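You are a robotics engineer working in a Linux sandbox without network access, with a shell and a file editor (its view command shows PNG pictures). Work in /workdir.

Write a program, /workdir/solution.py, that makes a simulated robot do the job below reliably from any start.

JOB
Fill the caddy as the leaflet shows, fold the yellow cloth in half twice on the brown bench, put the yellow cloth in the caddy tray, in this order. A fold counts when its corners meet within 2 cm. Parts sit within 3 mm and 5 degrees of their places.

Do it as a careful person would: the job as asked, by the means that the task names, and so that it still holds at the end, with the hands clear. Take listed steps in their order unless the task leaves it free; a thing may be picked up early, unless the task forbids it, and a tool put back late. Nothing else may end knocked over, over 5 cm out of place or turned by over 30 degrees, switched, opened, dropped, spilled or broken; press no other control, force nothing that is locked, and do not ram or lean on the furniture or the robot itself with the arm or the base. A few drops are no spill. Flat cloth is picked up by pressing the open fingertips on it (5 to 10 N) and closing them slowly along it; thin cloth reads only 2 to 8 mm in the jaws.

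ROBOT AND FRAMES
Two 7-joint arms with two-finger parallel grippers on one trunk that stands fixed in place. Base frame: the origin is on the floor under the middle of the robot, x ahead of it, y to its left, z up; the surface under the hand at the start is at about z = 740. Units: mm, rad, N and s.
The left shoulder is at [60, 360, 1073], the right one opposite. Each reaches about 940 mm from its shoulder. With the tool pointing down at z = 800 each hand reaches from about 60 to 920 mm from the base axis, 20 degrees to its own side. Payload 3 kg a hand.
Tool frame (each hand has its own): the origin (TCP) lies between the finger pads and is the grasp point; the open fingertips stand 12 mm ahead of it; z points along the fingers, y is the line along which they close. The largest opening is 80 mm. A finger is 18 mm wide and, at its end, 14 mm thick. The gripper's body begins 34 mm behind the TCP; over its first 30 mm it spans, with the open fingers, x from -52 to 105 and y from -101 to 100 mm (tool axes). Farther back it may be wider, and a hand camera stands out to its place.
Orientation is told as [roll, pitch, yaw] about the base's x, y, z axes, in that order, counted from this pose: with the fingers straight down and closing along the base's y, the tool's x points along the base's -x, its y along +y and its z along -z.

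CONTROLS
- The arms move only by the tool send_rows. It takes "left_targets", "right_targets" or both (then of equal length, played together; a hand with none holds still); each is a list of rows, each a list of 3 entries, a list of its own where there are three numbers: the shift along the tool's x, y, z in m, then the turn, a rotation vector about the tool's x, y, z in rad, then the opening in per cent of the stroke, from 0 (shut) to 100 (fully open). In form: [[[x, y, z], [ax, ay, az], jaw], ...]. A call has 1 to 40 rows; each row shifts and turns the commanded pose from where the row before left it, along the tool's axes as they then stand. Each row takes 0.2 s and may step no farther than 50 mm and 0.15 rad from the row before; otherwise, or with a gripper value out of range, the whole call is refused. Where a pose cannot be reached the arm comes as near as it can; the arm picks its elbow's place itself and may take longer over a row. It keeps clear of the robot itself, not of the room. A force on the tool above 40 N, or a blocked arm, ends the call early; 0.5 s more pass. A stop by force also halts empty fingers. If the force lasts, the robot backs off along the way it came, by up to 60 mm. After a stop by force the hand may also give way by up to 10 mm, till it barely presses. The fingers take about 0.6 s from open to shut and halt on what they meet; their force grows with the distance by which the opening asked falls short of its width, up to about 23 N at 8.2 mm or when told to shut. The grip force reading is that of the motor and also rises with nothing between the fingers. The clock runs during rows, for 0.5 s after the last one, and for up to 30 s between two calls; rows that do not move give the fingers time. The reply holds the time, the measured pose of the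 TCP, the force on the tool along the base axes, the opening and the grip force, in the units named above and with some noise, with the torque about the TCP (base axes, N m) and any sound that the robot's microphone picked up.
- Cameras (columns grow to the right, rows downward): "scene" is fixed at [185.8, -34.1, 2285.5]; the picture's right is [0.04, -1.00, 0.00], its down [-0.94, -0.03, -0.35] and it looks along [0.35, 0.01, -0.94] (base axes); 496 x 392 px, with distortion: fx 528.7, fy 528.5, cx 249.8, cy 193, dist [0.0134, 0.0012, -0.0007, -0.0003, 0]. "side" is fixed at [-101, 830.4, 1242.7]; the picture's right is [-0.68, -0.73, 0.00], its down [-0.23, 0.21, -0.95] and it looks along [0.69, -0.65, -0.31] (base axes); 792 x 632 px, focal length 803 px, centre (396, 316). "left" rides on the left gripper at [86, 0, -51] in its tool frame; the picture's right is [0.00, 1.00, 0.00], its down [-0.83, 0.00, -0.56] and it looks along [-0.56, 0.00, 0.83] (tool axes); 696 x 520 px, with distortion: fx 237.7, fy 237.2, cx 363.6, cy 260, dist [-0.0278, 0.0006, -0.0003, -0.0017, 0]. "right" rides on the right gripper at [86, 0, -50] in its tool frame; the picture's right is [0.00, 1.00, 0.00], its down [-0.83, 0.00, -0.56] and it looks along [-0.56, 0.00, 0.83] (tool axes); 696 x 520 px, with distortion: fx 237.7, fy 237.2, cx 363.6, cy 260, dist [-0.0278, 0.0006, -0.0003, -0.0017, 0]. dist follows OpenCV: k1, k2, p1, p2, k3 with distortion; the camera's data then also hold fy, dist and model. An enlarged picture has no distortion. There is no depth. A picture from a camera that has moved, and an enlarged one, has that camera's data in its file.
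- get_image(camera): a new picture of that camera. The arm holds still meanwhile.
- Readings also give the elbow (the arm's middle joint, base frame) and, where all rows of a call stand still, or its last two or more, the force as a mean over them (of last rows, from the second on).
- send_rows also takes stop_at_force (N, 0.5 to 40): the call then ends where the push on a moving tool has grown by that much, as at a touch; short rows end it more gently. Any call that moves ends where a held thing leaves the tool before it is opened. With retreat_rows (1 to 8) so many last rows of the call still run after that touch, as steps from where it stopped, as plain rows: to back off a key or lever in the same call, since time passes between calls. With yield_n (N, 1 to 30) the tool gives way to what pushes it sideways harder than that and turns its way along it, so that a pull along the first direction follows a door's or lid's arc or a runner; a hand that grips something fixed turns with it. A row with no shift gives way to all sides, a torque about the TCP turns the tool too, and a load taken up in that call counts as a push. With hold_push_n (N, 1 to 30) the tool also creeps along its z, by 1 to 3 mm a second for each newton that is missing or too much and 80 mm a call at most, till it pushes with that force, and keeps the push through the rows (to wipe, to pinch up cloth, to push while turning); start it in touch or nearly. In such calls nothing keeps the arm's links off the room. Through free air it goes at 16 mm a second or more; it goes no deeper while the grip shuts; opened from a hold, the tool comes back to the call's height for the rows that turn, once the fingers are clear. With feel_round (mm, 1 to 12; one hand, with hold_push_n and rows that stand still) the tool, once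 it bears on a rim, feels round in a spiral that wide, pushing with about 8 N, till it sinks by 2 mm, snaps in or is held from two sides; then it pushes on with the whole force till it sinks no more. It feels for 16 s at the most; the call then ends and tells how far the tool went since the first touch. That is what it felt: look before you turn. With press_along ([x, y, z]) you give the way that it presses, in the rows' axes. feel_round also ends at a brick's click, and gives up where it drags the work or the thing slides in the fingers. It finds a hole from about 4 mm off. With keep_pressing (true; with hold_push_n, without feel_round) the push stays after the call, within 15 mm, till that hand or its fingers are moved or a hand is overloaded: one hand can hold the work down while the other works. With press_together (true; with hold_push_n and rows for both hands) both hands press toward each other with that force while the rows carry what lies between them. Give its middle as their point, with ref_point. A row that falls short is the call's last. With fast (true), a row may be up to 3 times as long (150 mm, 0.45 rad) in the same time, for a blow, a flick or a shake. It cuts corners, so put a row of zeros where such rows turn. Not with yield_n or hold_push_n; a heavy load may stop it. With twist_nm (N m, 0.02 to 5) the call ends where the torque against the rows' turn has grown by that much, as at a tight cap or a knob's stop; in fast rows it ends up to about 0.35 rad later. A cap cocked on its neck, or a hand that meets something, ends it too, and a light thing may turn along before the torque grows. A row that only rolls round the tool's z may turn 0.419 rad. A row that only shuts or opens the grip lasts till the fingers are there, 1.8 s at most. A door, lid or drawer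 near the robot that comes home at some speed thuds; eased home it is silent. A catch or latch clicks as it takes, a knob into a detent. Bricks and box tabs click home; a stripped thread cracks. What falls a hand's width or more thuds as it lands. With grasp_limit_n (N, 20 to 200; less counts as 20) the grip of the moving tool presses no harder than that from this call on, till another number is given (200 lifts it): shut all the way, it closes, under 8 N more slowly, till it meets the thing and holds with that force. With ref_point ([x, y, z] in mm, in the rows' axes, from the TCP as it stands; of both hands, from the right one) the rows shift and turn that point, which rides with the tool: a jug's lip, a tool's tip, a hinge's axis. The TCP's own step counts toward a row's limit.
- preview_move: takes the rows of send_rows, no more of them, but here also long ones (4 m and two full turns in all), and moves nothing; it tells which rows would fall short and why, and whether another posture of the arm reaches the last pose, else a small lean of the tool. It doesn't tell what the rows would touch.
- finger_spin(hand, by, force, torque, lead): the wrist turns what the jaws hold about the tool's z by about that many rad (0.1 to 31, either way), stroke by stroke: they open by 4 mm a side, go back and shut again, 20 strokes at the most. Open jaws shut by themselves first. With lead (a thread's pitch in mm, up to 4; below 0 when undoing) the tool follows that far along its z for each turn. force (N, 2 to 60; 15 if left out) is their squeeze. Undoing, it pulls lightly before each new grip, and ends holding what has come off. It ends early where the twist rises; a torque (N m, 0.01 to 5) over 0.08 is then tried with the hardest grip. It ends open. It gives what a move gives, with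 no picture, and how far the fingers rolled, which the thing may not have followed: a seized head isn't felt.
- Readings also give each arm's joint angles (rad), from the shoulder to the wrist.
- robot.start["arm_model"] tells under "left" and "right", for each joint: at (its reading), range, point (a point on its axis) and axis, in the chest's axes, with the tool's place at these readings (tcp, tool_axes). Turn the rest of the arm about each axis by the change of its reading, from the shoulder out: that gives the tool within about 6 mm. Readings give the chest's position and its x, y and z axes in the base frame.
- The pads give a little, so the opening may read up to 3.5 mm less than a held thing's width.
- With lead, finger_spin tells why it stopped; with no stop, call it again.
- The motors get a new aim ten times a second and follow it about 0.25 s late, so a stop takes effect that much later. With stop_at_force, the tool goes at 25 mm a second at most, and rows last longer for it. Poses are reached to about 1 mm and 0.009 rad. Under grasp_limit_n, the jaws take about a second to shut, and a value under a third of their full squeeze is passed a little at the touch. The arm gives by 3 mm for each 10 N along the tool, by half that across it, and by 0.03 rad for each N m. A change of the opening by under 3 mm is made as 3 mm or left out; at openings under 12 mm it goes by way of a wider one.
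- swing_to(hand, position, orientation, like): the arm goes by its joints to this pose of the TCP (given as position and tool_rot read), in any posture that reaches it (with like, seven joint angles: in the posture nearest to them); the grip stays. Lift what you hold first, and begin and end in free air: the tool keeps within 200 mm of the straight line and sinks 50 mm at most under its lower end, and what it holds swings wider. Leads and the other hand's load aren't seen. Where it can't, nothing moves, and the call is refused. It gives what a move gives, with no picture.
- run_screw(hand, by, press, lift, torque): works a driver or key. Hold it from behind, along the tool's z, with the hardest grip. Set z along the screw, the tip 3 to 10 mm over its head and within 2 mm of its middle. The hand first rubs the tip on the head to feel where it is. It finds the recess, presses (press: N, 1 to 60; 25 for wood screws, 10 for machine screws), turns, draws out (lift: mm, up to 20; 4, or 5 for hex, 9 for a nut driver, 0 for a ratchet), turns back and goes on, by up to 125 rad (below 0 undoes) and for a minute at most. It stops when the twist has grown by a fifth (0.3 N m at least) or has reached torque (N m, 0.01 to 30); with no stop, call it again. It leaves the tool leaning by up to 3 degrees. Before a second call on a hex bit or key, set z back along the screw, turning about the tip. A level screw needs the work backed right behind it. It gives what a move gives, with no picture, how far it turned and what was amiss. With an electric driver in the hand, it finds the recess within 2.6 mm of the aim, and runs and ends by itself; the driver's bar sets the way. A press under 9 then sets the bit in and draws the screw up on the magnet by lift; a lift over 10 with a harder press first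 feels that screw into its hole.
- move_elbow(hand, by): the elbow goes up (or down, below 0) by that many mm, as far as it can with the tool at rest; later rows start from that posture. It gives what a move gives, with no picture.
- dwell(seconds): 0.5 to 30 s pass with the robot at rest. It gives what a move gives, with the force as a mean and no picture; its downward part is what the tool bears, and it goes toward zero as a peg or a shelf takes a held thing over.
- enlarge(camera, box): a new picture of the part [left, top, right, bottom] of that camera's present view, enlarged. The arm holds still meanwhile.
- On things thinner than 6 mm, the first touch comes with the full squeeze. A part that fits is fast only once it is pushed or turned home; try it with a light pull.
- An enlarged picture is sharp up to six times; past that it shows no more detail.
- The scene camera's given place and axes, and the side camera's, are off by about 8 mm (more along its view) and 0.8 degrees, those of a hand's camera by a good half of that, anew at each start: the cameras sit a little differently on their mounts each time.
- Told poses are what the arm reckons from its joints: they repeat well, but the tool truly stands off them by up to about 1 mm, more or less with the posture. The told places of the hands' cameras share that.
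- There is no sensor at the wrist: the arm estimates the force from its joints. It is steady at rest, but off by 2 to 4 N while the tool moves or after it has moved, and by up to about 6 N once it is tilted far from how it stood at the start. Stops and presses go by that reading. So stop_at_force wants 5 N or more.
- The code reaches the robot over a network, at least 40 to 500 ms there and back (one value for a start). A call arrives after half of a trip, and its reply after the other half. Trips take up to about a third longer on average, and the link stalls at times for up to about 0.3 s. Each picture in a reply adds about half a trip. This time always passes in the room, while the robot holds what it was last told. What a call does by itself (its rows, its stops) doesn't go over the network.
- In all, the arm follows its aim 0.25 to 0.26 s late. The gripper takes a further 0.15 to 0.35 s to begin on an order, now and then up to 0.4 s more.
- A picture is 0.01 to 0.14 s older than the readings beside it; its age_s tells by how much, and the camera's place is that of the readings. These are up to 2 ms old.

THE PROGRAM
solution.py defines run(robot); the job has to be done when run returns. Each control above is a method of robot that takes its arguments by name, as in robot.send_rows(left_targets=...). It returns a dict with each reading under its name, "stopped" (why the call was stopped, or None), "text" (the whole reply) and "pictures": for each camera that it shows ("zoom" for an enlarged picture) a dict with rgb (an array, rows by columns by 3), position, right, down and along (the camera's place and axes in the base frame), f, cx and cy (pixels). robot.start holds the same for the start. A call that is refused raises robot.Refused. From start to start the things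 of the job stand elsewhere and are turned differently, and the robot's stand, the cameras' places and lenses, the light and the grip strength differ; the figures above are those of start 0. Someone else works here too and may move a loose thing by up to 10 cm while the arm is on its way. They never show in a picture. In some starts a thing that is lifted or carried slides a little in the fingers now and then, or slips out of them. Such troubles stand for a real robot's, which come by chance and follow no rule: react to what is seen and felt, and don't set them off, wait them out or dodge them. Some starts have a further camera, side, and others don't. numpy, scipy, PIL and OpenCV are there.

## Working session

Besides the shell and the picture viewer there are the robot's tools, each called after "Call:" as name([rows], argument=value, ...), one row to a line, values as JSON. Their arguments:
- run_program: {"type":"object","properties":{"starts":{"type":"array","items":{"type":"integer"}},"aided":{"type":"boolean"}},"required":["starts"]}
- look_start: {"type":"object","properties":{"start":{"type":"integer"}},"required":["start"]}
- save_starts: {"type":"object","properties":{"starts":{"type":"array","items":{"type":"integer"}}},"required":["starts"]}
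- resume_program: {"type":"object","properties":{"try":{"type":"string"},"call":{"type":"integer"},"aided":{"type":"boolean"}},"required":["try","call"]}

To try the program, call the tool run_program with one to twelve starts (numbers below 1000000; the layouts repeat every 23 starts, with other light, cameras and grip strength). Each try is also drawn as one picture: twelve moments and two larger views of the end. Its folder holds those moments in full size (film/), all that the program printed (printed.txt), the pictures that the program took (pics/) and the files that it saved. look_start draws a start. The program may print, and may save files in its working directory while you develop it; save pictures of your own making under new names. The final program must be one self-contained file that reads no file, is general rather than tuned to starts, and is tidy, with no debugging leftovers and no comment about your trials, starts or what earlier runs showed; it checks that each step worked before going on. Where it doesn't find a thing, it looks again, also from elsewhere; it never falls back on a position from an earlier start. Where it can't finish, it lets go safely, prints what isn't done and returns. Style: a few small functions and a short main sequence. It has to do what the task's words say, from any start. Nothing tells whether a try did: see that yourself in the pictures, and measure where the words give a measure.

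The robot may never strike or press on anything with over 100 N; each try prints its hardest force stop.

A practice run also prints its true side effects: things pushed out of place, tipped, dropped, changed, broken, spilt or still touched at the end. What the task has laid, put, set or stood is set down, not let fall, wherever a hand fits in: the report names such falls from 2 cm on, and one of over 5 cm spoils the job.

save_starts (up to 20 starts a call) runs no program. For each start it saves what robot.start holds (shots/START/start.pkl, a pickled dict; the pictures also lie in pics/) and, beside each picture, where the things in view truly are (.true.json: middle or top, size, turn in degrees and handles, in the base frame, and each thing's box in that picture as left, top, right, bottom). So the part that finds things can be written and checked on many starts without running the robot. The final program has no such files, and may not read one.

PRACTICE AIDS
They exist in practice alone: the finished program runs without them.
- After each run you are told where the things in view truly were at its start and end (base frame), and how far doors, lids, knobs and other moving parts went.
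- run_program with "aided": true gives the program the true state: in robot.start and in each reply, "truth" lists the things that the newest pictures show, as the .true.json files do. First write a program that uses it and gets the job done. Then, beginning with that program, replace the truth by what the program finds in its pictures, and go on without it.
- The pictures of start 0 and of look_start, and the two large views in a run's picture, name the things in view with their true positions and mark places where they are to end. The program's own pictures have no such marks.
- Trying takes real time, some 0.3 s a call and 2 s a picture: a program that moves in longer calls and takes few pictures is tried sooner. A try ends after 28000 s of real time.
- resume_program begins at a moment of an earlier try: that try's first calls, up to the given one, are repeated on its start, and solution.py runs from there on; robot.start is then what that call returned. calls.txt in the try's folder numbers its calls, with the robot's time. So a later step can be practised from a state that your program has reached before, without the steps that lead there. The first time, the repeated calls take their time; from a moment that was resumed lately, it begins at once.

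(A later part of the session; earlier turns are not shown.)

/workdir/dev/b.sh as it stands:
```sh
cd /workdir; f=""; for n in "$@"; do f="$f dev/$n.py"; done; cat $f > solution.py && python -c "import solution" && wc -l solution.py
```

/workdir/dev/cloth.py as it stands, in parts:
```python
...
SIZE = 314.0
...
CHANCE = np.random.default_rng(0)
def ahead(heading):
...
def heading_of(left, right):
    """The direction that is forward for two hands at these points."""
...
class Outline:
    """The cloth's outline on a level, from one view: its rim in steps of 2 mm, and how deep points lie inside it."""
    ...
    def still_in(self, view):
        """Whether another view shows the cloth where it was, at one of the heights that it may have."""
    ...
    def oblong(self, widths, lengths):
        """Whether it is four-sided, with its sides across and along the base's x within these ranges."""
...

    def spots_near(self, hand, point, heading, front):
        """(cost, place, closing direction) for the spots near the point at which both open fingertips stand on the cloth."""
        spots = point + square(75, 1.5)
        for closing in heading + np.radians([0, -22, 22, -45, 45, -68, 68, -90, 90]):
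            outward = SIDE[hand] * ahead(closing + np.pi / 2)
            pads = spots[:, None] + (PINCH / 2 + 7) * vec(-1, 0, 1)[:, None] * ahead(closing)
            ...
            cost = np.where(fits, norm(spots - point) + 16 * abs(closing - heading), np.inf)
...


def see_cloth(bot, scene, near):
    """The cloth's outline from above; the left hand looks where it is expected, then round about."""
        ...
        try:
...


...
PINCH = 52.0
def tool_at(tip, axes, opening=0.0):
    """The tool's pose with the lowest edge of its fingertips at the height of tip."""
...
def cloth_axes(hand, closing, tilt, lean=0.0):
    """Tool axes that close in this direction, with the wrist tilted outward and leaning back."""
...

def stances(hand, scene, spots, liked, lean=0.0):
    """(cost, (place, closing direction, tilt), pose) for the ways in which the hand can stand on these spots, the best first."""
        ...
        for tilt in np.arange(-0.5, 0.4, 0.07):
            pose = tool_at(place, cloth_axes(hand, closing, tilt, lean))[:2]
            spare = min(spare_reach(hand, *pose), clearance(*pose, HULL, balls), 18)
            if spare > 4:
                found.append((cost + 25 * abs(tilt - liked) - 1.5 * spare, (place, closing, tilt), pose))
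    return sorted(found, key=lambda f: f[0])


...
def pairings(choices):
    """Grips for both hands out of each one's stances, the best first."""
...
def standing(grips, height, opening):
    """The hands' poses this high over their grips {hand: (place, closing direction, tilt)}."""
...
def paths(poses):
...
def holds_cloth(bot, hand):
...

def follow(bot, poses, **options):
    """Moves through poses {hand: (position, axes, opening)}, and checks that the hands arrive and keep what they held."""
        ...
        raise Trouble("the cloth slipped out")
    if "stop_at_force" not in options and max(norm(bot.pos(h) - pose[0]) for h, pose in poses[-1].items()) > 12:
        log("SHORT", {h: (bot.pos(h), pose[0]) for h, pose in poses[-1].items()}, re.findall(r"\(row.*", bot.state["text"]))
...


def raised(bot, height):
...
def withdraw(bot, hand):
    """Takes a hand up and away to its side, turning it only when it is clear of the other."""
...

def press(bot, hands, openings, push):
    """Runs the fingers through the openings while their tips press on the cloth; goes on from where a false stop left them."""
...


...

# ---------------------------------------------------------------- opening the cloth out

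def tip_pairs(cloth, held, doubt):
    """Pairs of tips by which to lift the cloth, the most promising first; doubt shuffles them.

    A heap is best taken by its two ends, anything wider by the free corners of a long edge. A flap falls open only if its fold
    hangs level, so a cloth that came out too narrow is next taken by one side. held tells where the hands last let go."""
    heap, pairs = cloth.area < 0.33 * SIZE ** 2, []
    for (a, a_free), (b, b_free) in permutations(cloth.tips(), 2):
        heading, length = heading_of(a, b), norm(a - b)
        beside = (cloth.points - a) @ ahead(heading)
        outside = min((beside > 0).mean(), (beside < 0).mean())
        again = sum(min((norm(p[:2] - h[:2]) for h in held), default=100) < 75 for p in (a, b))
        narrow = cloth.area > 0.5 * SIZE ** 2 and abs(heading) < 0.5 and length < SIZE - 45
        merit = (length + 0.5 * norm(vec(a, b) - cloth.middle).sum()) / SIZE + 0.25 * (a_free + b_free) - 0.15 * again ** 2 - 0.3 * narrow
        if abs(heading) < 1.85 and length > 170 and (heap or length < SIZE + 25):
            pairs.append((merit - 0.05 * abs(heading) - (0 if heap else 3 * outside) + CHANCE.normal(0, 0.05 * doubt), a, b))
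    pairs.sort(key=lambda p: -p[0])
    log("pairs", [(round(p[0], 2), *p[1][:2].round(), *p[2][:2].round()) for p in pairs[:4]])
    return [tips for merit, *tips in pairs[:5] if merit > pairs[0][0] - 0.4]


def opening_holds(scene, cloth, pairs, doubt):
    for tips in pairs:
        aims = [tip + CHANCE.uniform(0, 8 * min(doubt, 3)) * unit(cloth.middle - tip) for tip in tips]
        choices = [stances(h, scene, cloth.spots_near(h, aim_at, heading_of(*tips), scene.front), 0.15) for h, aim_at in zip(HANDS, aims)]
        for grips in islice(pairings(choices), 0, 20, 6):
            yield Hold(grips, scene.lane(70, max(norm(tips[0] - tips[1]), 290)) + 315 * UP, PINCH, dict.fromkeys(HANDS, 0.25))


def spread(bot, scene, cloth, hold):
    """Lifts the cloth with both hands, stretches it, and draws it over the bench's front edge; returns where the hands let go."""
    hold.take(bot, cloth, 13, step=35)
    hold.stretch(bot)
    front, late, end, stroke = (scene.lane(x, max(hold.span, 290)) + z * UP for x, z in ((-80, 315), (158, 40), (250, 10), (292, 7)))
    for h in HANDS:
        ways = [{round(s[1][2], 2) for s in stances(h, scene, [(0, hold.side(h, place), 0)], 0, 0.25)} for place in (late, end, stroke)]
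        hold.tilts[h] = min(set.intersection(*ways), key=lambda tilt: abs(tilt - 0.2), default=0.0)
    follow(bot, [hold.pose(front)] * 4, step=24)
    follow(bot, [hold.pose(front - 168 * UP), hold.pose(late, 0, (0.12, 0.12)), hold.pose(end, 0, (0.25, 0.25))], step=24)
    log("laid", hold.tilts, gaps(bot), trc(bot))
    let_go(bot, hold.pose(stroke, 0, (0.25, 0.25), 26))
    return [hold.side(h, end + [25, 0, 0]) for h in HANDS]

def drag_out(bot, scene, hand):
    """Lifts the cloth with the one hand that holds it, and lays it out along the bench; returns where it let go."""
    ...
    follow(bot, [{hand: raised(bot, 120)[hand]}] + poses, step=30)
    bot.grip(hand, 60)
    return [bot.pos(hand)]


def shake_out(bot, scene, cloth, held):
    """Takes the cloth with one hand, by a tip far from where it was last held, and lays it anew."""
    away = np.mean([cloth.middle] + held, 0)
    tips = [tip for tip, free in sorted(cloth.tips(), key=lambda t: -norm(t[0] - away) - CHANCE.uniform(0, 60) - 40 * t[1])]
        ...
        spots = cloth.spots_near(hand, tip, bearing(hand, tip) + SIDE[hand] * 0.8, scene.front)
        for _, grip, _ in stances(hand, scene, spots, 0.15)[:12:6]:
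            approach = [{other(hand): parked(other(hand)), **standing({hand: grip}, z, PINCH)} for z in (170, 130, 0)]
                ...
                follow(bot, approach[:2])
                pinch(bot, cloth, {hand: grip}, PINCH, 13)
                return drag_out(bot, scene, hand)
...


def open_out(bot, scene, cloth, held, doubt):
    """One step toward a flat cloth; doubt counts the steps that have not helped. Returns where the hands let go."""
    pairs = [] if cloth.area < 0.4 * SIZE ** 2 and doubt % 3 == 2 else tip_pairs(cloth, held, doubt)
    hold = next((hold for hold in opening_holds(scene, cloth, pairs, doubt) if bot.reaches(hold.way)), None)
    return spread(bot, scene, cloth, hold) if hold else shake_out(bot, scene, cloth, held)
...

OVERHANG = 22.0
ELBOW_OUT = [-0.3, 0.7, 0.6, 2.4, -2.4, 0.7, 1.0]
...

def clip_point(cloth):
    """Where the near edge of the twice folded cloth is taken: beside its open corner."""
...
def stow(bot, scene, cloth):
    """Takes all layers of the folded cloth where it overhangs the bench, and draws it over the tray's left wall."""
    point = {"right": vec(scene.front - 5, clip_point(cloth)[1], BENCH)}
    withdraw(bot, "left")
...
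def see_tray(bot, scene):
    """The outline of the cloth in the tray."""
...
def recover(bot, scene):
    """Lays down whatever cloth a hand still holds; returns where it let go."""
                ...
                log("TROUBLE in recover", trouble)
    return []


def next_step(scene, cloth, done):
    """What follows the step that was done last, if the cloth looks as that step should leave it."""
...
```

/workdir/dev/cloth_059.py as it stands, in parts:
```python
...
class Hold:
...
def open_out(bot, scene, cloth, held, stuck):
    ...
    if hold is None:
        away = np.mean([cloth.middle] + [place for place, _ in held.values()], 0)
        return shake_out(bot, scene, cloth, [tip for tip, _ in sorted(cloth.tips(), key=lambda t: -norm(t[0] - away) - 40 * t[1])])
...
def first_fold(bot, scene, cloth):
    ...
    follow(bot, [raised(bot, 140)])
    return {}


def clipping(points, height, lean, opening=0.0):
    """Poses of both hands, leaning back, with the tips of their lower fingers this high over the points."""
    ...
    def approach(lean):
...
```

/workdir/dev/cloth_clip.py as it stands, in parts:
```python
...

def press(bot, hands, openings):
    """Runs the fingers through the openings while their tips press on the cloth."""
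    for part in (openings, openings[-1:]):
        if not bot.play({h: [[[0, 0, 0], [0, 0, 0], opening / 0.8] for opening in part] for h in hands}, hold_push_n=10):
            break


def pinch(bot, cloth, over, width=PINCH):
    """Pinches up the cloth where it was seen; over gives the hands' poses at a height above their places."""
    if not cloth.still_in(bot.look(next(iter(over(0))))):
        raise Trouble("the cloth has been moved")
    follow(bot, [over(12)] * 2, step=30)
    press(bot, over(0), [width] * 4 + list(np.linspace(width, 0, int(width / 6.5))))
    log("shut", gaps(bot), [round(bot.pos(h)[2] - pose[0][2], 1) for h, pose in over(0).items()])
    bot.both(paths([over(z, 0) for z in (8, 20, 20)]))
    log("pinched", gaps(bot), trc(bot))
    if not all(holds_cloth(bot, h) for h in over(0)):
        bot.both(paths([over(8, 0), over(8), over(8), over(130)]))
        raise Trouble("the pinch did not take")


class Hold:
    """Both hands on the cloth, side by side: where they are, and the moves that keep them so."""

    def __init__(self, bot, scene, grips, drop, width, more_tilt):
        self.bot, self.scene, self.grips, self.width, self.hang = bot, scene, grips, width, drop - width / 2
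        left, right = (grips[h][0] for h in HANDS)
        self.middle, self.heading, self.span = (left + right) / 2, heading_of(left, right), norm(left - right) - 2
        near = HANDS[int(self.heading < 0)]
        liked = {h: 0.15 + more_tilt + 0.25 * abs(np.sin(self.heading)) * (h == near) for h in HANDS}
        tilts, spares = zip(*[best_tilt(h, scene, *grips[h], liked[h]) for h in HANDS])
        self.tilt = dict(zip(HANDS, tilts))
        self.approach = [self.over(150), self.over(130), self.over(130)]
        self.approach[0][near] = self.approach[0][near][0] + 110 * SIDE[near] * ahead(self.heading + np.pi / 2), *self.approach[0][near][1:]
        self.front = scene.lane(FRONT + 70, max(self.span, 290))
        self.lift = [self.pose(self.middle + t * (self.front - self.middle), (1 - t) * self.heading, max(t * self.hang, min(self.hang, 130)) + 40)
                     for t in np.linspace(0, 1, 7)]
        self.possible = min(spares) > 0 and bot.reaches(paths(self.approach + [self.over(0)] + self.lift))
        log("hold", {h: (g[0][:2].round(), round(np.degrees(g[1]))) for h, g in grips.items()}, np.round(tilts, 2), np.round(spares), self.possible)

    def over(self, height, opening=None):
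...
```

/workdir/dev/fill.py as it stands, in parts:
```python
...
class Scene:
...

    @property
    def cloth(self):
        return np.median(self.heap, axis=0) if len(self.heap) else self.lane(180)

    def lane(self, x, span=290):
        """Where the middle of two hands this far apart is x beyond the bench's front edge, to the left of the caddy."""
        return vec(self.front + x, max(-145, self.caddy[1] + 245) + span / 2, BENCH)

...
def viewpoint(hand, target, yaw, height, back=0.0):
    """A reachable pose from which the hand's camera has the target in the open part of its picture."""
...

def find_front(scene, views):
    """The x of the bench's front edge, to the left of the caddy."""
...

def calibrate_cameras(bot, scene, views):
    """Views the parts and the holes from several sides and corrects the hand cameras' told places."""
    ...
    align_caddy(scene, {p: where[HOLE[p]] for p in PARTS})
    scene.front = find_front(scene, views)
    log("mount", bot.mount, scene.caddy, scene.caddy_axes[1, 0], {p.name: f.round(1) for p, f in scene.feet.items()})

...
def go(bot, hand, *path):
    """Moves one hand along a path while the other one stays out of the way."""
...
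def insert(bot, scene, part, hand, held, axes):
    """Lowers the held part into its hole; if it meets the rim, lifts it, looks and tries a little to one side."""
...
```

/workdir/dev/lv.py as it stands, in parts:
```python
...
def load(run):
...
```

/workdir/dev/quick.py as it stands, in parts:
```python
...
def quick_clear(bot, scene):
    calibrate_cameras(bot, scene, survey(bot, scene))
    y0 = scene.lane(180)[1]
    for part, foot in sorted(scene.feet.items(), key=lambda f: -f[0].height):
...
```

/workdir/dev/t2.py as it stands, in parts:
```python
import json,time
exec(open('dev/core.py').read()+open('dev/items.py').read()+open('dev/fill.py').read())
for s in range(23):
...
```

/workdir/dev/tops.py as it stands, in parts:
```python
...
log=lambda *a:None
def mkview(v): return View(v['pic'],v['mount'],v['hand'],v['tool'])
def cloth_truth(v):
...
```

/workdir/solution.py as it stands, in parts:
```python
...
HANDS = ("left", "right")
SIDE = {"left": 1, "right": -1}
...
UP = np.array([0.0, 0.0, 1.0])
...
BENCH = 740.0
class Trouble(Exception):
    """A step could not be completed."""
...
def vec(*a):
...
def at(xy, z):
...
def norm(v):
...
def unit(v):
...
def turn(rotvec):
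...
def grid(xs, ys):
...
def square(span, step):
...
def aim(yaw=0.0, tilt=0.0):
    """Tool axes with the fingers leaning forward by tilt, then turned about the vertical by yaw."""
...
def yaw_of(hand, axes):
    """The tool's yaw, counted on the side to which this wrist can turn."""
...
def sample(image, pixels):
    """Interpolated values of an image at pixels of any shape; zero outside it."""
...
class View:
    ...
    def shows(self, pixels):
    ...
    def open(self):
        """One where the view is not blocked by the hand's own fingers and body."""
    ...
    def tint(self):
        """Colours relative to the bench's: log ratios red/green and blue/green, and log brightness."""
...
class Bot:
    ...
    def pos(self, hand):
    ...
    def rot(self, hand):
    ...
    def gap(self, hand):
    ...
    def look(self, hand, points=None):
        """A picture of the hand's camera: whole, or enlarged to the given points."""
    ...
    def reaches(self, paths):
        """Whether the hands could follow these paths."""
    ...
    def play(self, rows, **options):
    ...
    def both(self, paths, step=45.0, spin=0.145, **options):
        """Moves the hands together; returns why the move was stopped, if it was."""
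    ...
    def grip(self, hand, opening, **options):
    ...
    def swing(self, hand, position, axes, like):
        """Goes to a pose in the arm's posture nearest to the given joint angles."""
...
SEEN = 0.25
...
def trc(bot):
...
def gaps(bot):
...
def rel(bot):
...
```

View /workdir/dev/m.png

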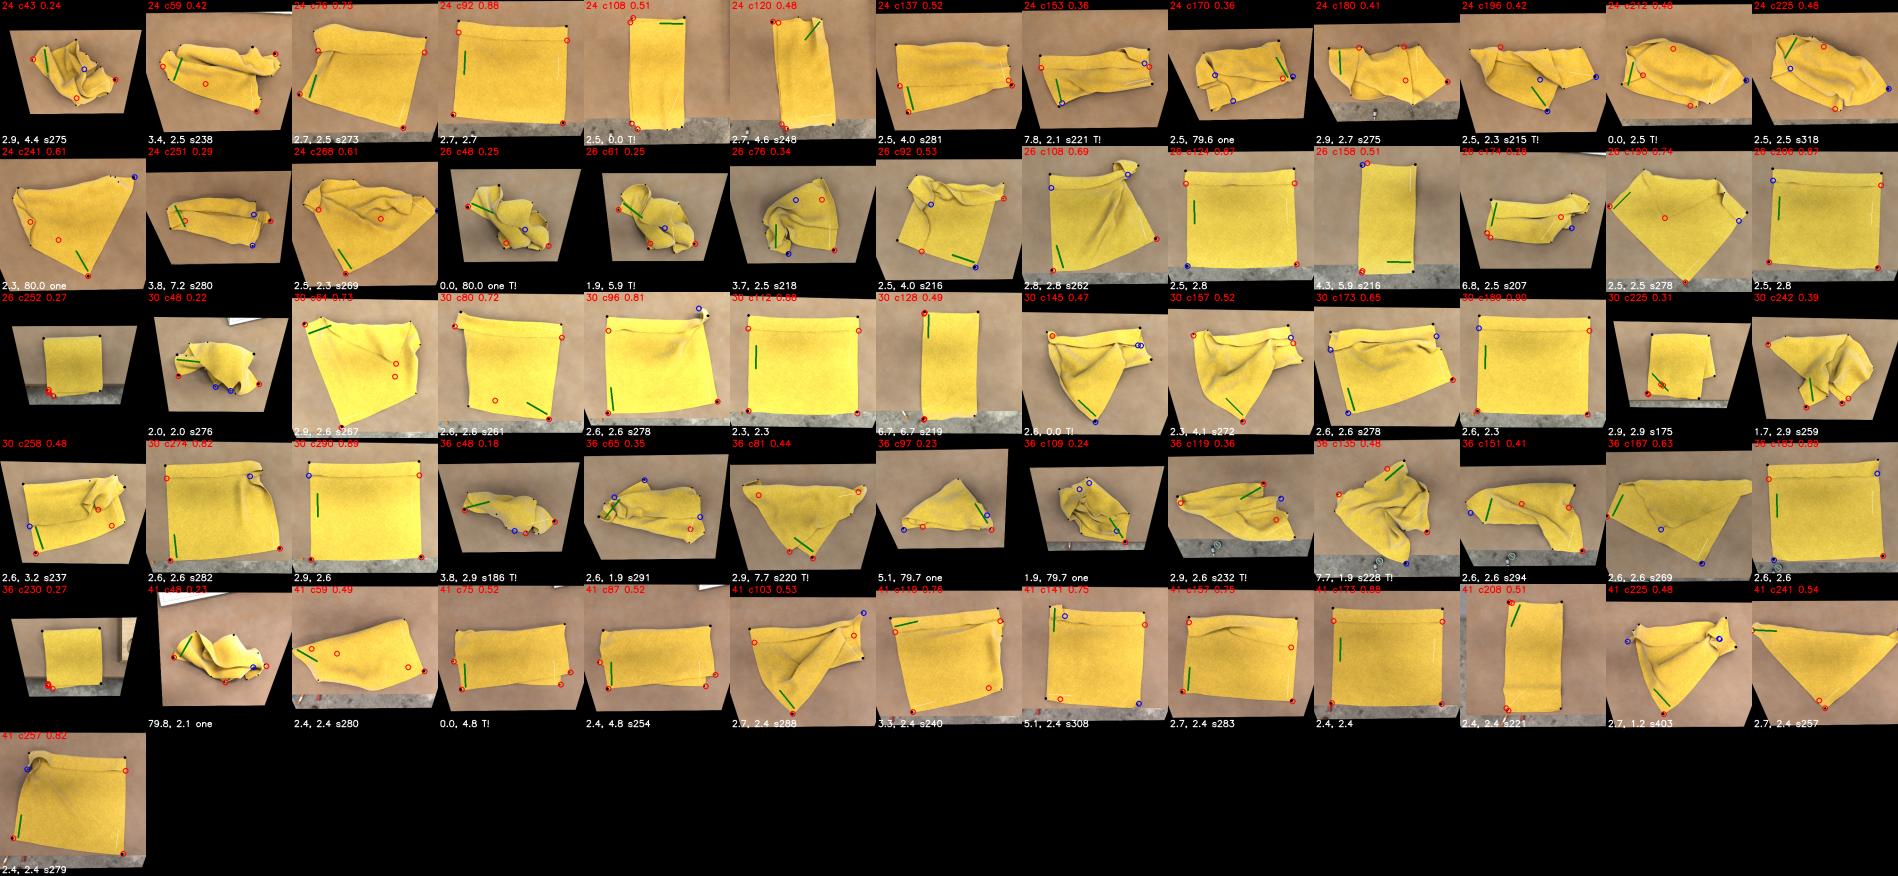

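```bash
cd /workdir; python - <<'EOF'
s=open('dev/fill.py').read()
a=s.index('def find_front'); b=s.index('def calibrate_cameras')
s=s[:a]+s[b:]
s=s.replace("    scene.front = find_front(scene, views)\n","")
s=s.replace("max(-145, self.caddy[1] + 245) + span / 2, BENCH)","max(0, self.caddy[1] + 245 + span / 2), BENCH)")
s=s.replace('''    @property
    def cloth(self):
        return np.median(self.heap, axis=0) if len(self.heap) else self.lane(180)
''','''    @property
    def cloth(self):
        return np.median(self.heap, axis=0) if len(self.heap) else self.caddy + [0, 400, 0]
''')
open('dev/fill.py','w').write(s)

s=open('dev/cloth.py').read()
s=s.replace('''def see_cloth(''','''def front_in(view):
    """The x at which the view shows the bench's brown giving way to the floor's grey, and how sharply."""
    xs = view.eye[0] + np.arange(-190, 0, 0.5)
    pixels = view.pixels(grid(xs, view.eye[1] + np.arange(-200, 60, 4)).reshape(len(xs), -1, 3) + BENCH * UP)
    warmth = np.clip(sample(view.tint[..., 0] - view.tint[..., 1], pixels), -0.4, 0)
    rise = np.median(gaussian_filter1d(warmth, 3, axis=0, order=1) * view.shows(pixels), 1)
    return xs[rise.argmax()], rise.max()


def find_front(bot, scene):
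    """Measures the bench's front edge, to the left of the caddy."""
    withdraw(bot, "right")
    for x, y in ((-120, 330), (-150, 420), (-80, 380)):
        follow(bot, [{"left": raised(bot, 200)["left"]}] + [{"left": viewpoint("left", scene.caddy + [x, y, 0], -np.pi / 2, 980)}] * 2)
        scene.front, sharpness = front_in(bot.look("left"))
        log("front", scene.front, sharpness)
        if sharpness > 0.008:
            return
    raise Trouble("the bench's front edge was not found")


def see_cloth(''')

# opening
a=s.index('def tip_pairs'); b=s.index('def drag_out')
s=s[:a]+'''def tip_pairs(cloth, held, doubt):
    """Pairs of tips by which to lift the cloth, the most promising first; doubt shuffles them.

    A heap is best taken by its two ends, anything wider by the free corners of a long edge, away from where it was last held."""
    heap, pairs = cloth.area < 0.33 * SIZE ** 2, []
    for (a, a_free), (b, b_free) in permutations(cloth.tips(), 2):
        heading, length = heading_of(a, b), norm(a - b)
        beside = (cloth.points - a) @ ahead(heading)
        outside = min((beside > 0).mean(), (beside < 0).mean())
        again = sum(min((norm(p[:2] - place[:2]) for place, _ in held.values()), default=100) < 75 for p in (a, b))
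        merit = (length + 0.5 * norm(vec(a, b) - cloth.middle).sum()) / SIZE + 0.25 * (a_free + b_free) - 0.3 * again * cloth.area / SIZE ** 2
        if abs(heading) < 1.85 and length > 170 and (heap or length < SIZE + 25):
            pairs.append((merit - 0.3 * (again > 1) - 0.05 * abs(heading) - (0 if heap else 3 * outside) + CHANCE.normal(0, 0.04 * doubt), a, b))
    pairs.sort(key=lambda p: -p[0])
    log("pairs", [(round(p[0], 2), *p[1][:2].round(), *p[2][:2].round()) for p in pairs[:4]])
    return [tips for merit, *tips in pairs[:5] if merit > pairs[0][0] - 0.4]


def opening_holds(scene, cloth, pairs, held, doubt):
    """Holds near the pairs of tips. Where an edge is too short, its corner is turned in on the side that last felt thicker."""
    thick = max(held, key=lambda h: held[h][1]) if len(held) > 1 and np.ptp([gap for _, gap in held.values()]) > 0.4 else None
    for tips in pairs:
        heading, length = heading_of(*tips), norm(tips[0] - tips[1])
        flap = np.clip(SIZE - length - 14, 0, 60) * (cloth.area > 0.6 * SIZE ** 2 and abs(heading) < 0.5)
        aims = [tip - SIDE[h] * ahead(heading + np.pi / 2) * flap * (h == thick) + CHANCE.uniform(0, 5 * min(doubt, 4)) * unit(cloth.middle - tip)
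                for h, tip in zip(HANDS, tips)]
        choices = [stances(h, scene, cloth.spots_near(h, aim_at, heading, scene.front)) for h, aim_at in zip(HANDS, aims)]
        log("flap", thick, round(flap))
        for grips in islice(pairings(choices), 0, 20, 6):
            yield Hold(grips, scene.lane(70, length) + 315 * UP)


def spread(bot, scene, cloth, hold):
    """Lifts the cloth with both hands, stretches it, and draws it over the bench's front edge.

    Returns {hand: (where it let go, the thickness that it held)}."""
    log("hold", {h: (g[0][:2].round(), round(np.degrees(g[1])), round(g[2], 2)) for h, g in hold.grips.items()})
    follow(bot, hold.approach)
    pinch(bot, cloth, hold.grips)
    follow(bot, hold.lift, step=35)
    hold.stretch(bot)
    front, late, end, stroke = (scene.lane(x, hold.span + 15) + z * UP for x, z in ((-80, 315), (158, 40), (245, 10), (285, 7)))
    follow(bot, [hold.pose(front)] * 4, step=24)
    follow(bot, [hold.pose(front - 168 * UP), hold.pose(late, 0.12), hold.pose(end, 0.25)], within=40, step=24)
    held = {h: (hold.side(h, end + [25, 0, 0]), bot.gap(h)) for h in HANDS}
    log("laid", gaps(bot), trc(bot))
    bot.both({h: [(None, None, 26)] for h in HANDS})
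    bot.both(paths([hold.pose(stroke, 0.25, 26)]), step=14)
    follow(bot, [raised(bot, 140)], within=40)
    return held


'''+s[b:]
s=s.replace('''    bot.grip(hand, 60)
    return [bot.pos(hand)]''','''    bot.grip(hand, 60)
    return {hand: (bot.pos(hand), 0)}''')
s=s.replace("away = np.mean([cloth.middle] + held, 0)","away = np.mean([cloth.middle] + [place for place, _ in held.values()], 0)")
s=s.replace("stances(hand, scene, spots, 0.15)[:12:6]","stances(hand, scene, spots)[:12:6]").replace("pinch(bot, cloth, {hand: grip}, PINCH, 13)","pinch(bot, cloth, {hand: grip})")
s=s.replace("opening_holds(scene, cloth, pairs, doubt) if","opening_holds(scene, cloth, pairs, held, doubt) if")
s=s.replace('''def stances(hand, scene, spots, liked, lean=0.0):''','''def stances(hand, scene, spots):''').replace("cloth_axes(hand, closing, tilt, lean))[:2]","cloth_axes(hand, closing, tilt))[:2]").replace("25 * abs(tilt - liked)","25 * abs(tilt - 0.15)")
s=s.replace("def follow(bot, poses, **options):","def follow(bot, poses, within=12, **options):").replace('''    if "stop_at_force" not in options and max(norm(bot.pos(h) - pose[0]) for h, pose in poses[-1].items()) > 12:''','''    if max(norm(bot.pos(h) - pose[0]) for h, pose in poses[-1].items()) > within:''')
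a=s.index('def press('); b=s.index('# ---------------------------------------------------------------- opening the cloth out')
s=s[:a]+'''def press(bot, hands, openings):
    """Runs the fingers through the openings while their tips press on the cloth; goes on from where a stop left them."""
    for _ in range(3):
        if not bot.play({h: [[[0, 0, 0], [0, 0, 0], opening / 0.8] for opening in openings] for h in hands}, hold_push_n=11):
            break
        openings = [opening for opening in openings if opening < max(map(bot.gap, hands))] or [0]


def check_unmoved(bot, hand, cloth):
    if not cloth.still_in(bot.look(hand)):
        raise Trouble("the cloth has been moved")


def pinch(bot, cloth, grips):
    """Pinches up the cloth where it was seen; if a hand comes up empty, the pleats are spread out again."""
    hands = list(grips)
    log("AT", *[f"{g[0][0]:.0f} {g[0][1]:.0f} {np.cos(g[1]):.2f} {np.sin(g[1]):.2f}" for g in grips.values()])
    check_unmoved(bot, hands[0], cloth)
    follow(bot, [standing(grips, 12, PINCH)] * 2, step=30)
    press(bot, hands, [PINCH] * 4 + list(np.linspace(PINCH, 0, 8)) + [0])
    bot.both(paths([standing(grips, z, 0) for z in (8, 20, 20)]))
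    log("pinched", gaps(bot), trc(bot))
    if not all(holds_cloth(bot, h) for h in hands):
        bot.both(paths([standing(grips, 6, 0)]))
        press(bot, hands, [0] * 3 + list(np.linspace(6, PINCH, 7)) + [PINCH] * 2)
        bot.both(paths([standing(grips, z, PINCH) for z in (20, 130)]))
        raise Trouble("the pinch did not take")


class Hold:
    """Both hands on the cloth, side by side: the ways to their grips and from there to a place over the bench's front."""

    TILT = 0.25

    def __init__(self, grips, front):
        self.grips, self.front = grips, front
        left, right = (grips[h][0] for h in HANDS)
        self.span, middle, heading = norm(left - right) - 2, (left + right) / 2, heading_of(left, right)
        near = HANDS[int(heading < 0)]
        self.approach = [standing(grips, z, PINCH) for z in (150, 130, 130)]
        self.approach[0][near] = self.approach[0][near][0] + 110 * SIDE[near] * ahead(heading + np.pi / 2), *self.approach[0][near][1:]
        self.lift = [standing({h: (self.side(h, at(middle + t * (front - middle), BENCH), (1 - t) * heading), (1 - t) * closing, tilt + t * (self.TILT - tilt))
                               for h, (_, closing, tilt) in grips.items()}, max(t * (front[2] - BENCH), 220), 0)
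                     for t in np.linspace(0, 1, 7)]
        self.way = paths(self.approach + [standing(grips, 0, PINCH)] + self.lift)

    def side(self, hand, middle, heading=0.0):
        return middle + SIDE[hand] * self.span / 2 * ahead(heading + np.pi / 2)

    def pose(self, middle, lean=0.0, opening=0.0):
        return {h: tool_at(self.side(h, middle), cloth_axes(h, 0, self.TILT, lean), opening) for h in HANDS}

    def stretch(self, bot):
        """Draws the hands apart till the cloth between them is taut."""
        self.span = 410.0
        follow(bot, [self.pose(self.front)], within=np.inf, step=2.5, stop_at_force=6)
        self.span = norm(np.subtract(*[bot.pos(h) + 12 * bot.rot(h)[:, 2] for h in HANDS])) - 7
        log("stretched", round(self.span), gaps(bot), trc(bot))


'''+s[b:]

a=s.index('OVERHANG = '); b=s.index('def clip_point')
s=s[:a]+'''OVERHANG = 18.0
ELBOW_OUT = [-0.3, 0.7, 0.6, 2.4, -2.4, 0.7, 1.0]


def slide(bot, cloth, poses):
    """Presses the fingertips lightly on the cloth at the first of the poses, and slides it along the others."""
    def lifted(pose, height):
        return {h: (position + height * UP, axes, opening) for h, (position, axes, opening) in pose.items()}

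    follow(bot, [lifted(poses[0], 140)] * 2)
    check_unmoved(bot, "left", cloth)
    follow(bot, [lifted(poses[0], 14)] * 2, step=30)
    rows = bot.rows(paths([lifted(pose, 14) for pose in poses[1:]]), 9, 0.09)
    rest = [[[0, 0, 0], [0, 0, 0], poses[0]["left"][2] / 0.8]]
    bot.play({h: 7 * rest + rows[h] + 2 * rest for h in rows}, hold_push_n=9)
    bot.both(paths([lifted(poses[-1], 120)]))
    log("slid", trc(bot))


def turn_round(bot, scene, cloth):
    """Turns the doubled cloth by a right angle, so that its open side is on the left; returns where it then lies."""
    heading, goal = heading_of(*cloth.corners()[:2]), scene.lane(180)
    way = (cloth.middle, heading), (goal, heading), (goal, heading - np.pi / 2)
    slide(bot, cloth, [{"left": tool_at(at(place, BENCH), aim(yaw), 80)} for place, yaw in way])
    return goal


def near_end(cloth):
    """The near corners, the ways along the sides from them, and the ways in from them to where the hands go."""
    corners = cloth.corners()
    doubled = norm(corners[0] - corners[1]) < 0.75 * SIZE
    return corners[:2], unit(corners[[3, 2]] - corners[:2]), vec((0, -16, 0), (0, 32 if doubled else 16, 0)), doubled


def slide_out(bot, scene, cloth):
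    """Slides the cloth by its near corners till they overhang the bench's front; returns where it then lies."""
    corners, along, inset, doubled = near_end(cloth)
    width = norm(corners[0] - corners[1])
    places = corners + 42 * along + inset @ turn(heading_of(*corners) * UP).T
    goals = scene.lane(42 - OVERHANG, width - 20) + vec((0, width / 2, 0), (0, -width / 2, 0)) + inset
    slide(bot, cloth, [{h: tool_at(at(point, BENCH), cloth_axes(h, heading, 0.17)) for h, point in zip(HANDS, points)}
                       for points, heading in ((places, heading_of(*corners)), (goals, 0))])
    return cloth.middle + (goals - places).mean(0)


def overhangs(scene, cloth):
    """Whether the cloth's near edge is ready to be taken from the front."""
    left, right = cloth.corners()[:2]
    log("overhang", scene.front - left[0], scene.front - right[0])
    return all(abs(scene.front - OVERHANG - x) < 6 for x in (left[0], right[0])) and right[1] > scene.caddy[1] + 205


def clipping(points, height, lean, opening=0.0):
    """Poses of hands that lean back, with the tips of their lower fingers this high over the points {hand: point}."""
    ys = [point[1] for point in points.values()]
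    tilts = {h: (0.15 * (np.ptp(ys) < 150) - SIDE[h] * np.mean(ys) / 1200) * (len(points) > 1) for h in points}
    axes = {h: cloth_axes(h, 0, tilts[h], lean) for h in points}
    shift = opening / 2 * vec(np.cos(lean), 0, np.sin(lean))
    return {h: (at(point, BENCH + height) + shift - 12 * axes[h][:, 2], axes[h], opening) for h, point in points.items()}


def shifted(points, x, outward=0.0):
    return {h: point + [x, SIDE[h] * outward, 0] for h, point in points.items()}


def clip(bot, cloth, points, leans):
    """Takes an edge that overhangs the bench by its faces, hand by hand: the lower finger lifts it, the upper one closes on it.

    Returns the lean, out of those given, that the arms allow."""
    for hand, (position, axes, _) in list(clipping(shifted(points, -60), 150, leans[0], 64).items())[::-1]:
        bot.swing(hand, position + [0, 50 * SIDE[hand], 0], axes, ELBOW_OUT)
    check_unmoved(bot, "right", cloth)
    ways = {lean: [clipping(shifted(points, x), -30, lean, 64) for x in (-55, -6)] for lean in leans}
    lean = next((lean for lean in leans if bot.reaches(paths(ways[lean]))), None)
    if lean is None:
        raise Trouble("the edge of the cloth is out of reach")
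    follow(bot, ways[lean][:1] * 2)
    follow(bot, ways[lean][1:] * 2, step=15)
    for hand in points:
        follow(bot, [{hand: clipping(points, 3, lean, 54)[hand]}] * 2, step=10)
        follow(bot, [{hand: clipping(points, 3, lean, opening)[hand]} for opening in (44, 34, 24, 15, 7, 0, 0, 0)])
        log("posture", hand, vec(*bot.state[hand + "_joint angles"]), bot.state[hand + "_elbow"], bot.pos(hand) - clipping(points, 3, lean)[hand][0])
    log("clipped", lean, gaps(bot), [p[:2].round(1) for p in points.values()], trc(bot))
    return lean


def unclip(bot, points, height, lean):
    follow(bot, [clipping(points, height, lean, 28)] * 4)
    follow(bot, [clipping(shifted(points, -50), height - 4, lean, 28)], step=10)
    follow(bot, [clipping(shifted(points, -60, 20), 150, 0.4, 28)])


def fold(bot, scene, cloth):
    """Lifts the cloth by its overhanging end, draws the other end onto the bench, and lays the first back on it.

    Returns where it then lies."""
    corners, along, inset, doubled = near_end(cloth)
    depth = (scene.front - 3 - corners[:, :1]) / along[:, :1]
    clips = dict(zip(HANDS, corners + depth * along + inset))
    log("depth", depth.ravel(), corners[:, :2].round(1).tolist())
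    lean = clip(bot, cloth, clips, (0.7, 0.6, 0.5))
    if min(map(bot.gap, HANDS)) < (2.4 if doubled else 1.0):
        unclip(bot, clips, 3, lean)
        raise Trouble("a layer was left out")
    follow(bot, [clipping(clips, 40, lean), clipping(shifted(clips, -20), 200, 0.4), clipping(shifted(clips, -67), 290, 0.3)]
           + [clipping(shifted(clips, -67), 200, 0.3)] * 3, step=20, spin=0.1)
    log("hang", gaps(bot), trc(bot))
    follow(bot, [clipping(shifted(clips, x), z, 0.4) for x, z in ((163, 90), (285, 50))], step=18)
    follow(bot, [clipping(shifted(clips, 188), 135, 0.3)] * 2, step=14)
    under = vec(*[Outline(bot.look(h), clips[h], reach=125).corners()[k] for k, h in enumerate(HANDS)])
    log("apex", under[:, :2].round(1).tolist(), gaps(bot), trc(bot))
    if norm(under - corners - [40, 0, 0]).max() > 55:
        under = corners + [40, 0, 0]
    left, right = under + (inset + (depth + (14 if doubled else 9)) * [1, 0, 0]) @ turn(heading_of(*under) * UP).T
    goal = {"left": right + min(norm(left - right), norm(clips["left"] - clips["right"]) + 2) * unit(left - right), "right": right}
    follow(bot, [clipping(shifted(goal, 70), 90, 0.5), clipping(shifted(goal, 20), 45, lean)] + [clipping(goal, 18, lean)] * 2, step=12, spin=0.08)
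    log("laid", gaps(bot), [p[:2].round(1) for p in goal.values()], [(bot.pos(h) - clipping(goal, 18, lean)[h][0]).round(1) for h in HANDS], trc(bot))
    unclip(bot, goal, 18, lean)
    return under.mean(0) + [80, 0, 0]


'''+s[b:]
s=s.replace('vec(scene.front - 5, clip_point(cloth)[1], BENCH)','vec(scene.front - 3, clip_point(cloth)[1], BENCH)')
s=s.replace('''    return []


def next_step''','''    return {}


def next_step''')
a=s.index('def next_step')
s=s[:a]+'''def next_step(scene, cloth, folds):
    """What is to be done next, and how many folds the cloth has: none, unless it looks as the folds made should leave it."""
    whole, half = (SIZE - 16, SIZE + 14), (SIZE / 2 - 16, SIZE / 2 + 16)
    if folds == 1 and cloth.oblong(whole, half):
        return turn_round, 1
    if folds == 1 and cloth.oblong(half, whole) or folds == 2 and cloth.oblong(half, half) or folds == 0 and cloth.lies_open():
        return slide_out if not overhangs(scene, cloth) else stow if folds == 2 else fold, folds
    return open_out, 0


def fold_and_stow(bot, scene):
    """Opens the cloth out, folds it twice and puts it in the tray; looks after each step, and starts over where one has failed."""
    find_front(bot, scene)
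    folds, tries, near, held, best, doubt = None, 0, scene.cloth, {}, 0, 0
    for _ in range(STEPS):
        cloth = see_cloth(bot, scene, near)
        (step, folds), near = next_step(scene, cloth, folds if tries < 4 else None), scene.lane(160)
        log("STATE", folds, step.__name__, tries, doubt, rel(bot))
        if folds and step != open_out:
            closeups(bot, cloth, folds)
        tries += 1
        try:
            if step == open_out:
                best, doubt, tries = (cloth.area, 0, 0) if cloth.area > 1.06 * best else (0.95 * best, doubt + 1, 0)
                held = open_out(bot, scene, cloth, held, doubt)
                continue
            near = step(bot, scene, cloth)
            if step == fold:
                folds, tries, held, best = folds + 1, 0, {}, 0
            if step == stow:
                cloth = see_tray(bot, scene)
                cloth.oblong((0, 1), (0, 1))
                tray_closeup(bot, scene, cloth)
                return
        except Trouble as trouble:
            log("TROUBLE", trouble, gaps(bot), trc(bot))
            held = recover(bot, scene) or held
    raise Trouble("the cloth is not folded")


def closeups(bot, cloth, folds):
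    c = cloth.corners()
    point = c[1] if folds == 1 and norm(c[0] - c[1]) > 240 else c[0]
    follow(bot, [{"left": (at(point, BENCH + 130) + [86 + 30, 0, 0], aim(), 80)}] * 2)
    bot.look("left", point + square(40, 40))
    log("CLOSE", rel(bot))


def tray_closeup(bot, scene, cloth):
    point = cloth.corners()[1]
    follow(bot, [{"right": viewpoint("right", point + [20, 0, 0], np.pi, BENCH + 170, 60)}] * 2)
    bot.look("right", point + square(40, 40))
    log("CLOSE", rel(bot))


STEPS = 18
'''
s=s.replace('''    def spots_near(''','''    def lies_open(self):
        """Whether it is spread out, with a whole straight edge and its two corners toward the robot."""
        left, right = self.corners()[:2]
        inward = ahead(heading_of(left, right))
        free = [max((like for tip, like in self.tips() if norm(tip - corner) < 8), default=0) for corner in (left, right)]
        straight = self.depth(np.linspace(left, right, 12)[1:-1] + 12 * inward).min() > 1 and ((self.rim - left) @ inward).min() > -14
        log("open", round(norm(left - right)), np.round(free, 2), straight, round(self.area / SIZE ** 2, 2))
        return straight and min(free) > 0.35 and abs(norm(left - right) - SIZE) < 9 and self.area > 0.72 * SIZE ** 2 and inward[0] > 0.9

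    def spots_near(''')
open('dev/cloth.py','w').write(s)
q=open('dev/quick.py').read().replace("y0 = scene.lane(180)[1]","y0 = max(0, scene.caddy[1] + 390)")
open('dev/quick.py','w').write(q)
EOF
cat > dev/chk.py <<'EOF'
import sys; sys.path.insert(0,'/workdir')
import ast,builtins
src=open('/workdir/solution.py').read()
import solution
t=ast.parse(src)
names={n.id for n in ast.walk(t) if isinstance(n,ast.Name) and isinstance(n.ctx,ast.Load)}
stored={n.id for n in ast.walk(t) if isinstance(n,ast.Name) and isinstance(n.ctx,ast.Store)}|{a.arg for n in ast.walk(t) if isinstance(n,ast.arguments) for a in n.args+n.kwonlyargs+([n.vararg] if n.vararg else [])+([n.kwarg] if n.kwarg else [])}|{n.name for n in ast.walk(t) if isinstance(n,(ast.FunctionDef,ast.ExceptHandler))}
print('undefined',names-stored-set(dir(solution))-set(dir(builtins)))
attrs={n.attr for n in ast.walk(t) if isinstance(n,ast.Attribute)}
print('unused',{n.name for n in ast.walk(t) if isinstance(n,ast.FunctionDef)}-names-attrs-{'run','__init__'})
EOF
sh dev/b.sh core items fill cloth quick c17 dbg; python dev/chk.py; cd dev; cat tops.py; cat > t9.py <<'EOF'
from tops import *
import solution; solution.log=lambda *a: OUT.append(a)
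OUT=[]
for r in sorted(glob.glob('/workdir/runs/060_*')):
    V=load(os.path.basename(r)); res=[]; op=[]
    for v in V:
        view=mkview(v)
        if v['hand']=='left' and 565<view.eye[0]<700 and view.eye[2]>900 and abs(yaw_of('left',v['tool'][1])+1.57)<0.5 and 'dist' in v['pic']:
            x,s=front_in(view); res.append(f"{x:.1f}/{s:.3f}")
    lines=[l for l in open(r+'/log.txt') if ' SEEN ' in l]; W={v['call']:v for v in V}
    for l in lines:
        v=W[int(l.split()[1][1:-1])]; view=mkview(v); o=Outline(view,vec(700,view.eye[1],0))
        if o.area>0.66*SIZE**2:
            ok=o.lies_open(); C=np.array(cloth_truth(v)['own_corners'],float); good=max(norm(C[:,:2]-c[:2]).min() for c in o.corners()[:2])<10
            if ok or good: op.append(f"c{v['call']}:{'ok' if ok and good else ('FALSE' if ok else 'miss')+str(OUT[-1][1:])}")
    print(r[-7:],res[:5],' '.join(op))
EOF
python t9.py
```

```text
1652 solution.py
undefined set()
unused {'fill_caddy', 'nearest', 'on_level'}
import sys,glob,os; sys.path.insert(0,'/workdir/dev')
from lv import *
for f in ('core','items','fill','cloth'): exec(open(f'/workdir/dev/{f}.py').read())
np.set_printoptions(suppress=True,precision=1,linewidth=200)
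log=lambda *a:None
def mkview(v): return View(v['pic'],v['mount'],v['hand'],v['tool'])
def cloth_truth(v):
    t=[x for x in v['truth'] or [] if 'cloth' in x['name']]
    return t[0] if t else None
def tops(pattern):
    out=[]; last=None
    for r in sorted(glob.glob(f'/workdir/runs/{pattern}')):
        for v in load(os.path.basename(r)):
            t=cloth_truth(v)
            if v['hand']=='left' and abs(v['tool'][0][2]-1080)<5 and v['tool'][2]>70 and t and t['own_corners']!=last:
                out.append((os.path.basename(r),v)); last=t['own_corners']
    return out
start24 ['515.4/0.015', '516.4/0.016', '516.8/0.023', '515.7/0.017', '516.3/0.026'] c76:ok c92:ok
start25 ['512.0/0.020'] Traceback (most recent call last):
  File "/workdir/dev/t9.py", line 15, in <module>
    if ok or good: op.append(f"c{v['call']}:{'ok' if ok and good else ('FALSE' if ok else 'miss')+str(OUT[-1][1:])}")
                                                                                                      ~~~^^^^
IndexError: list index out of range
```

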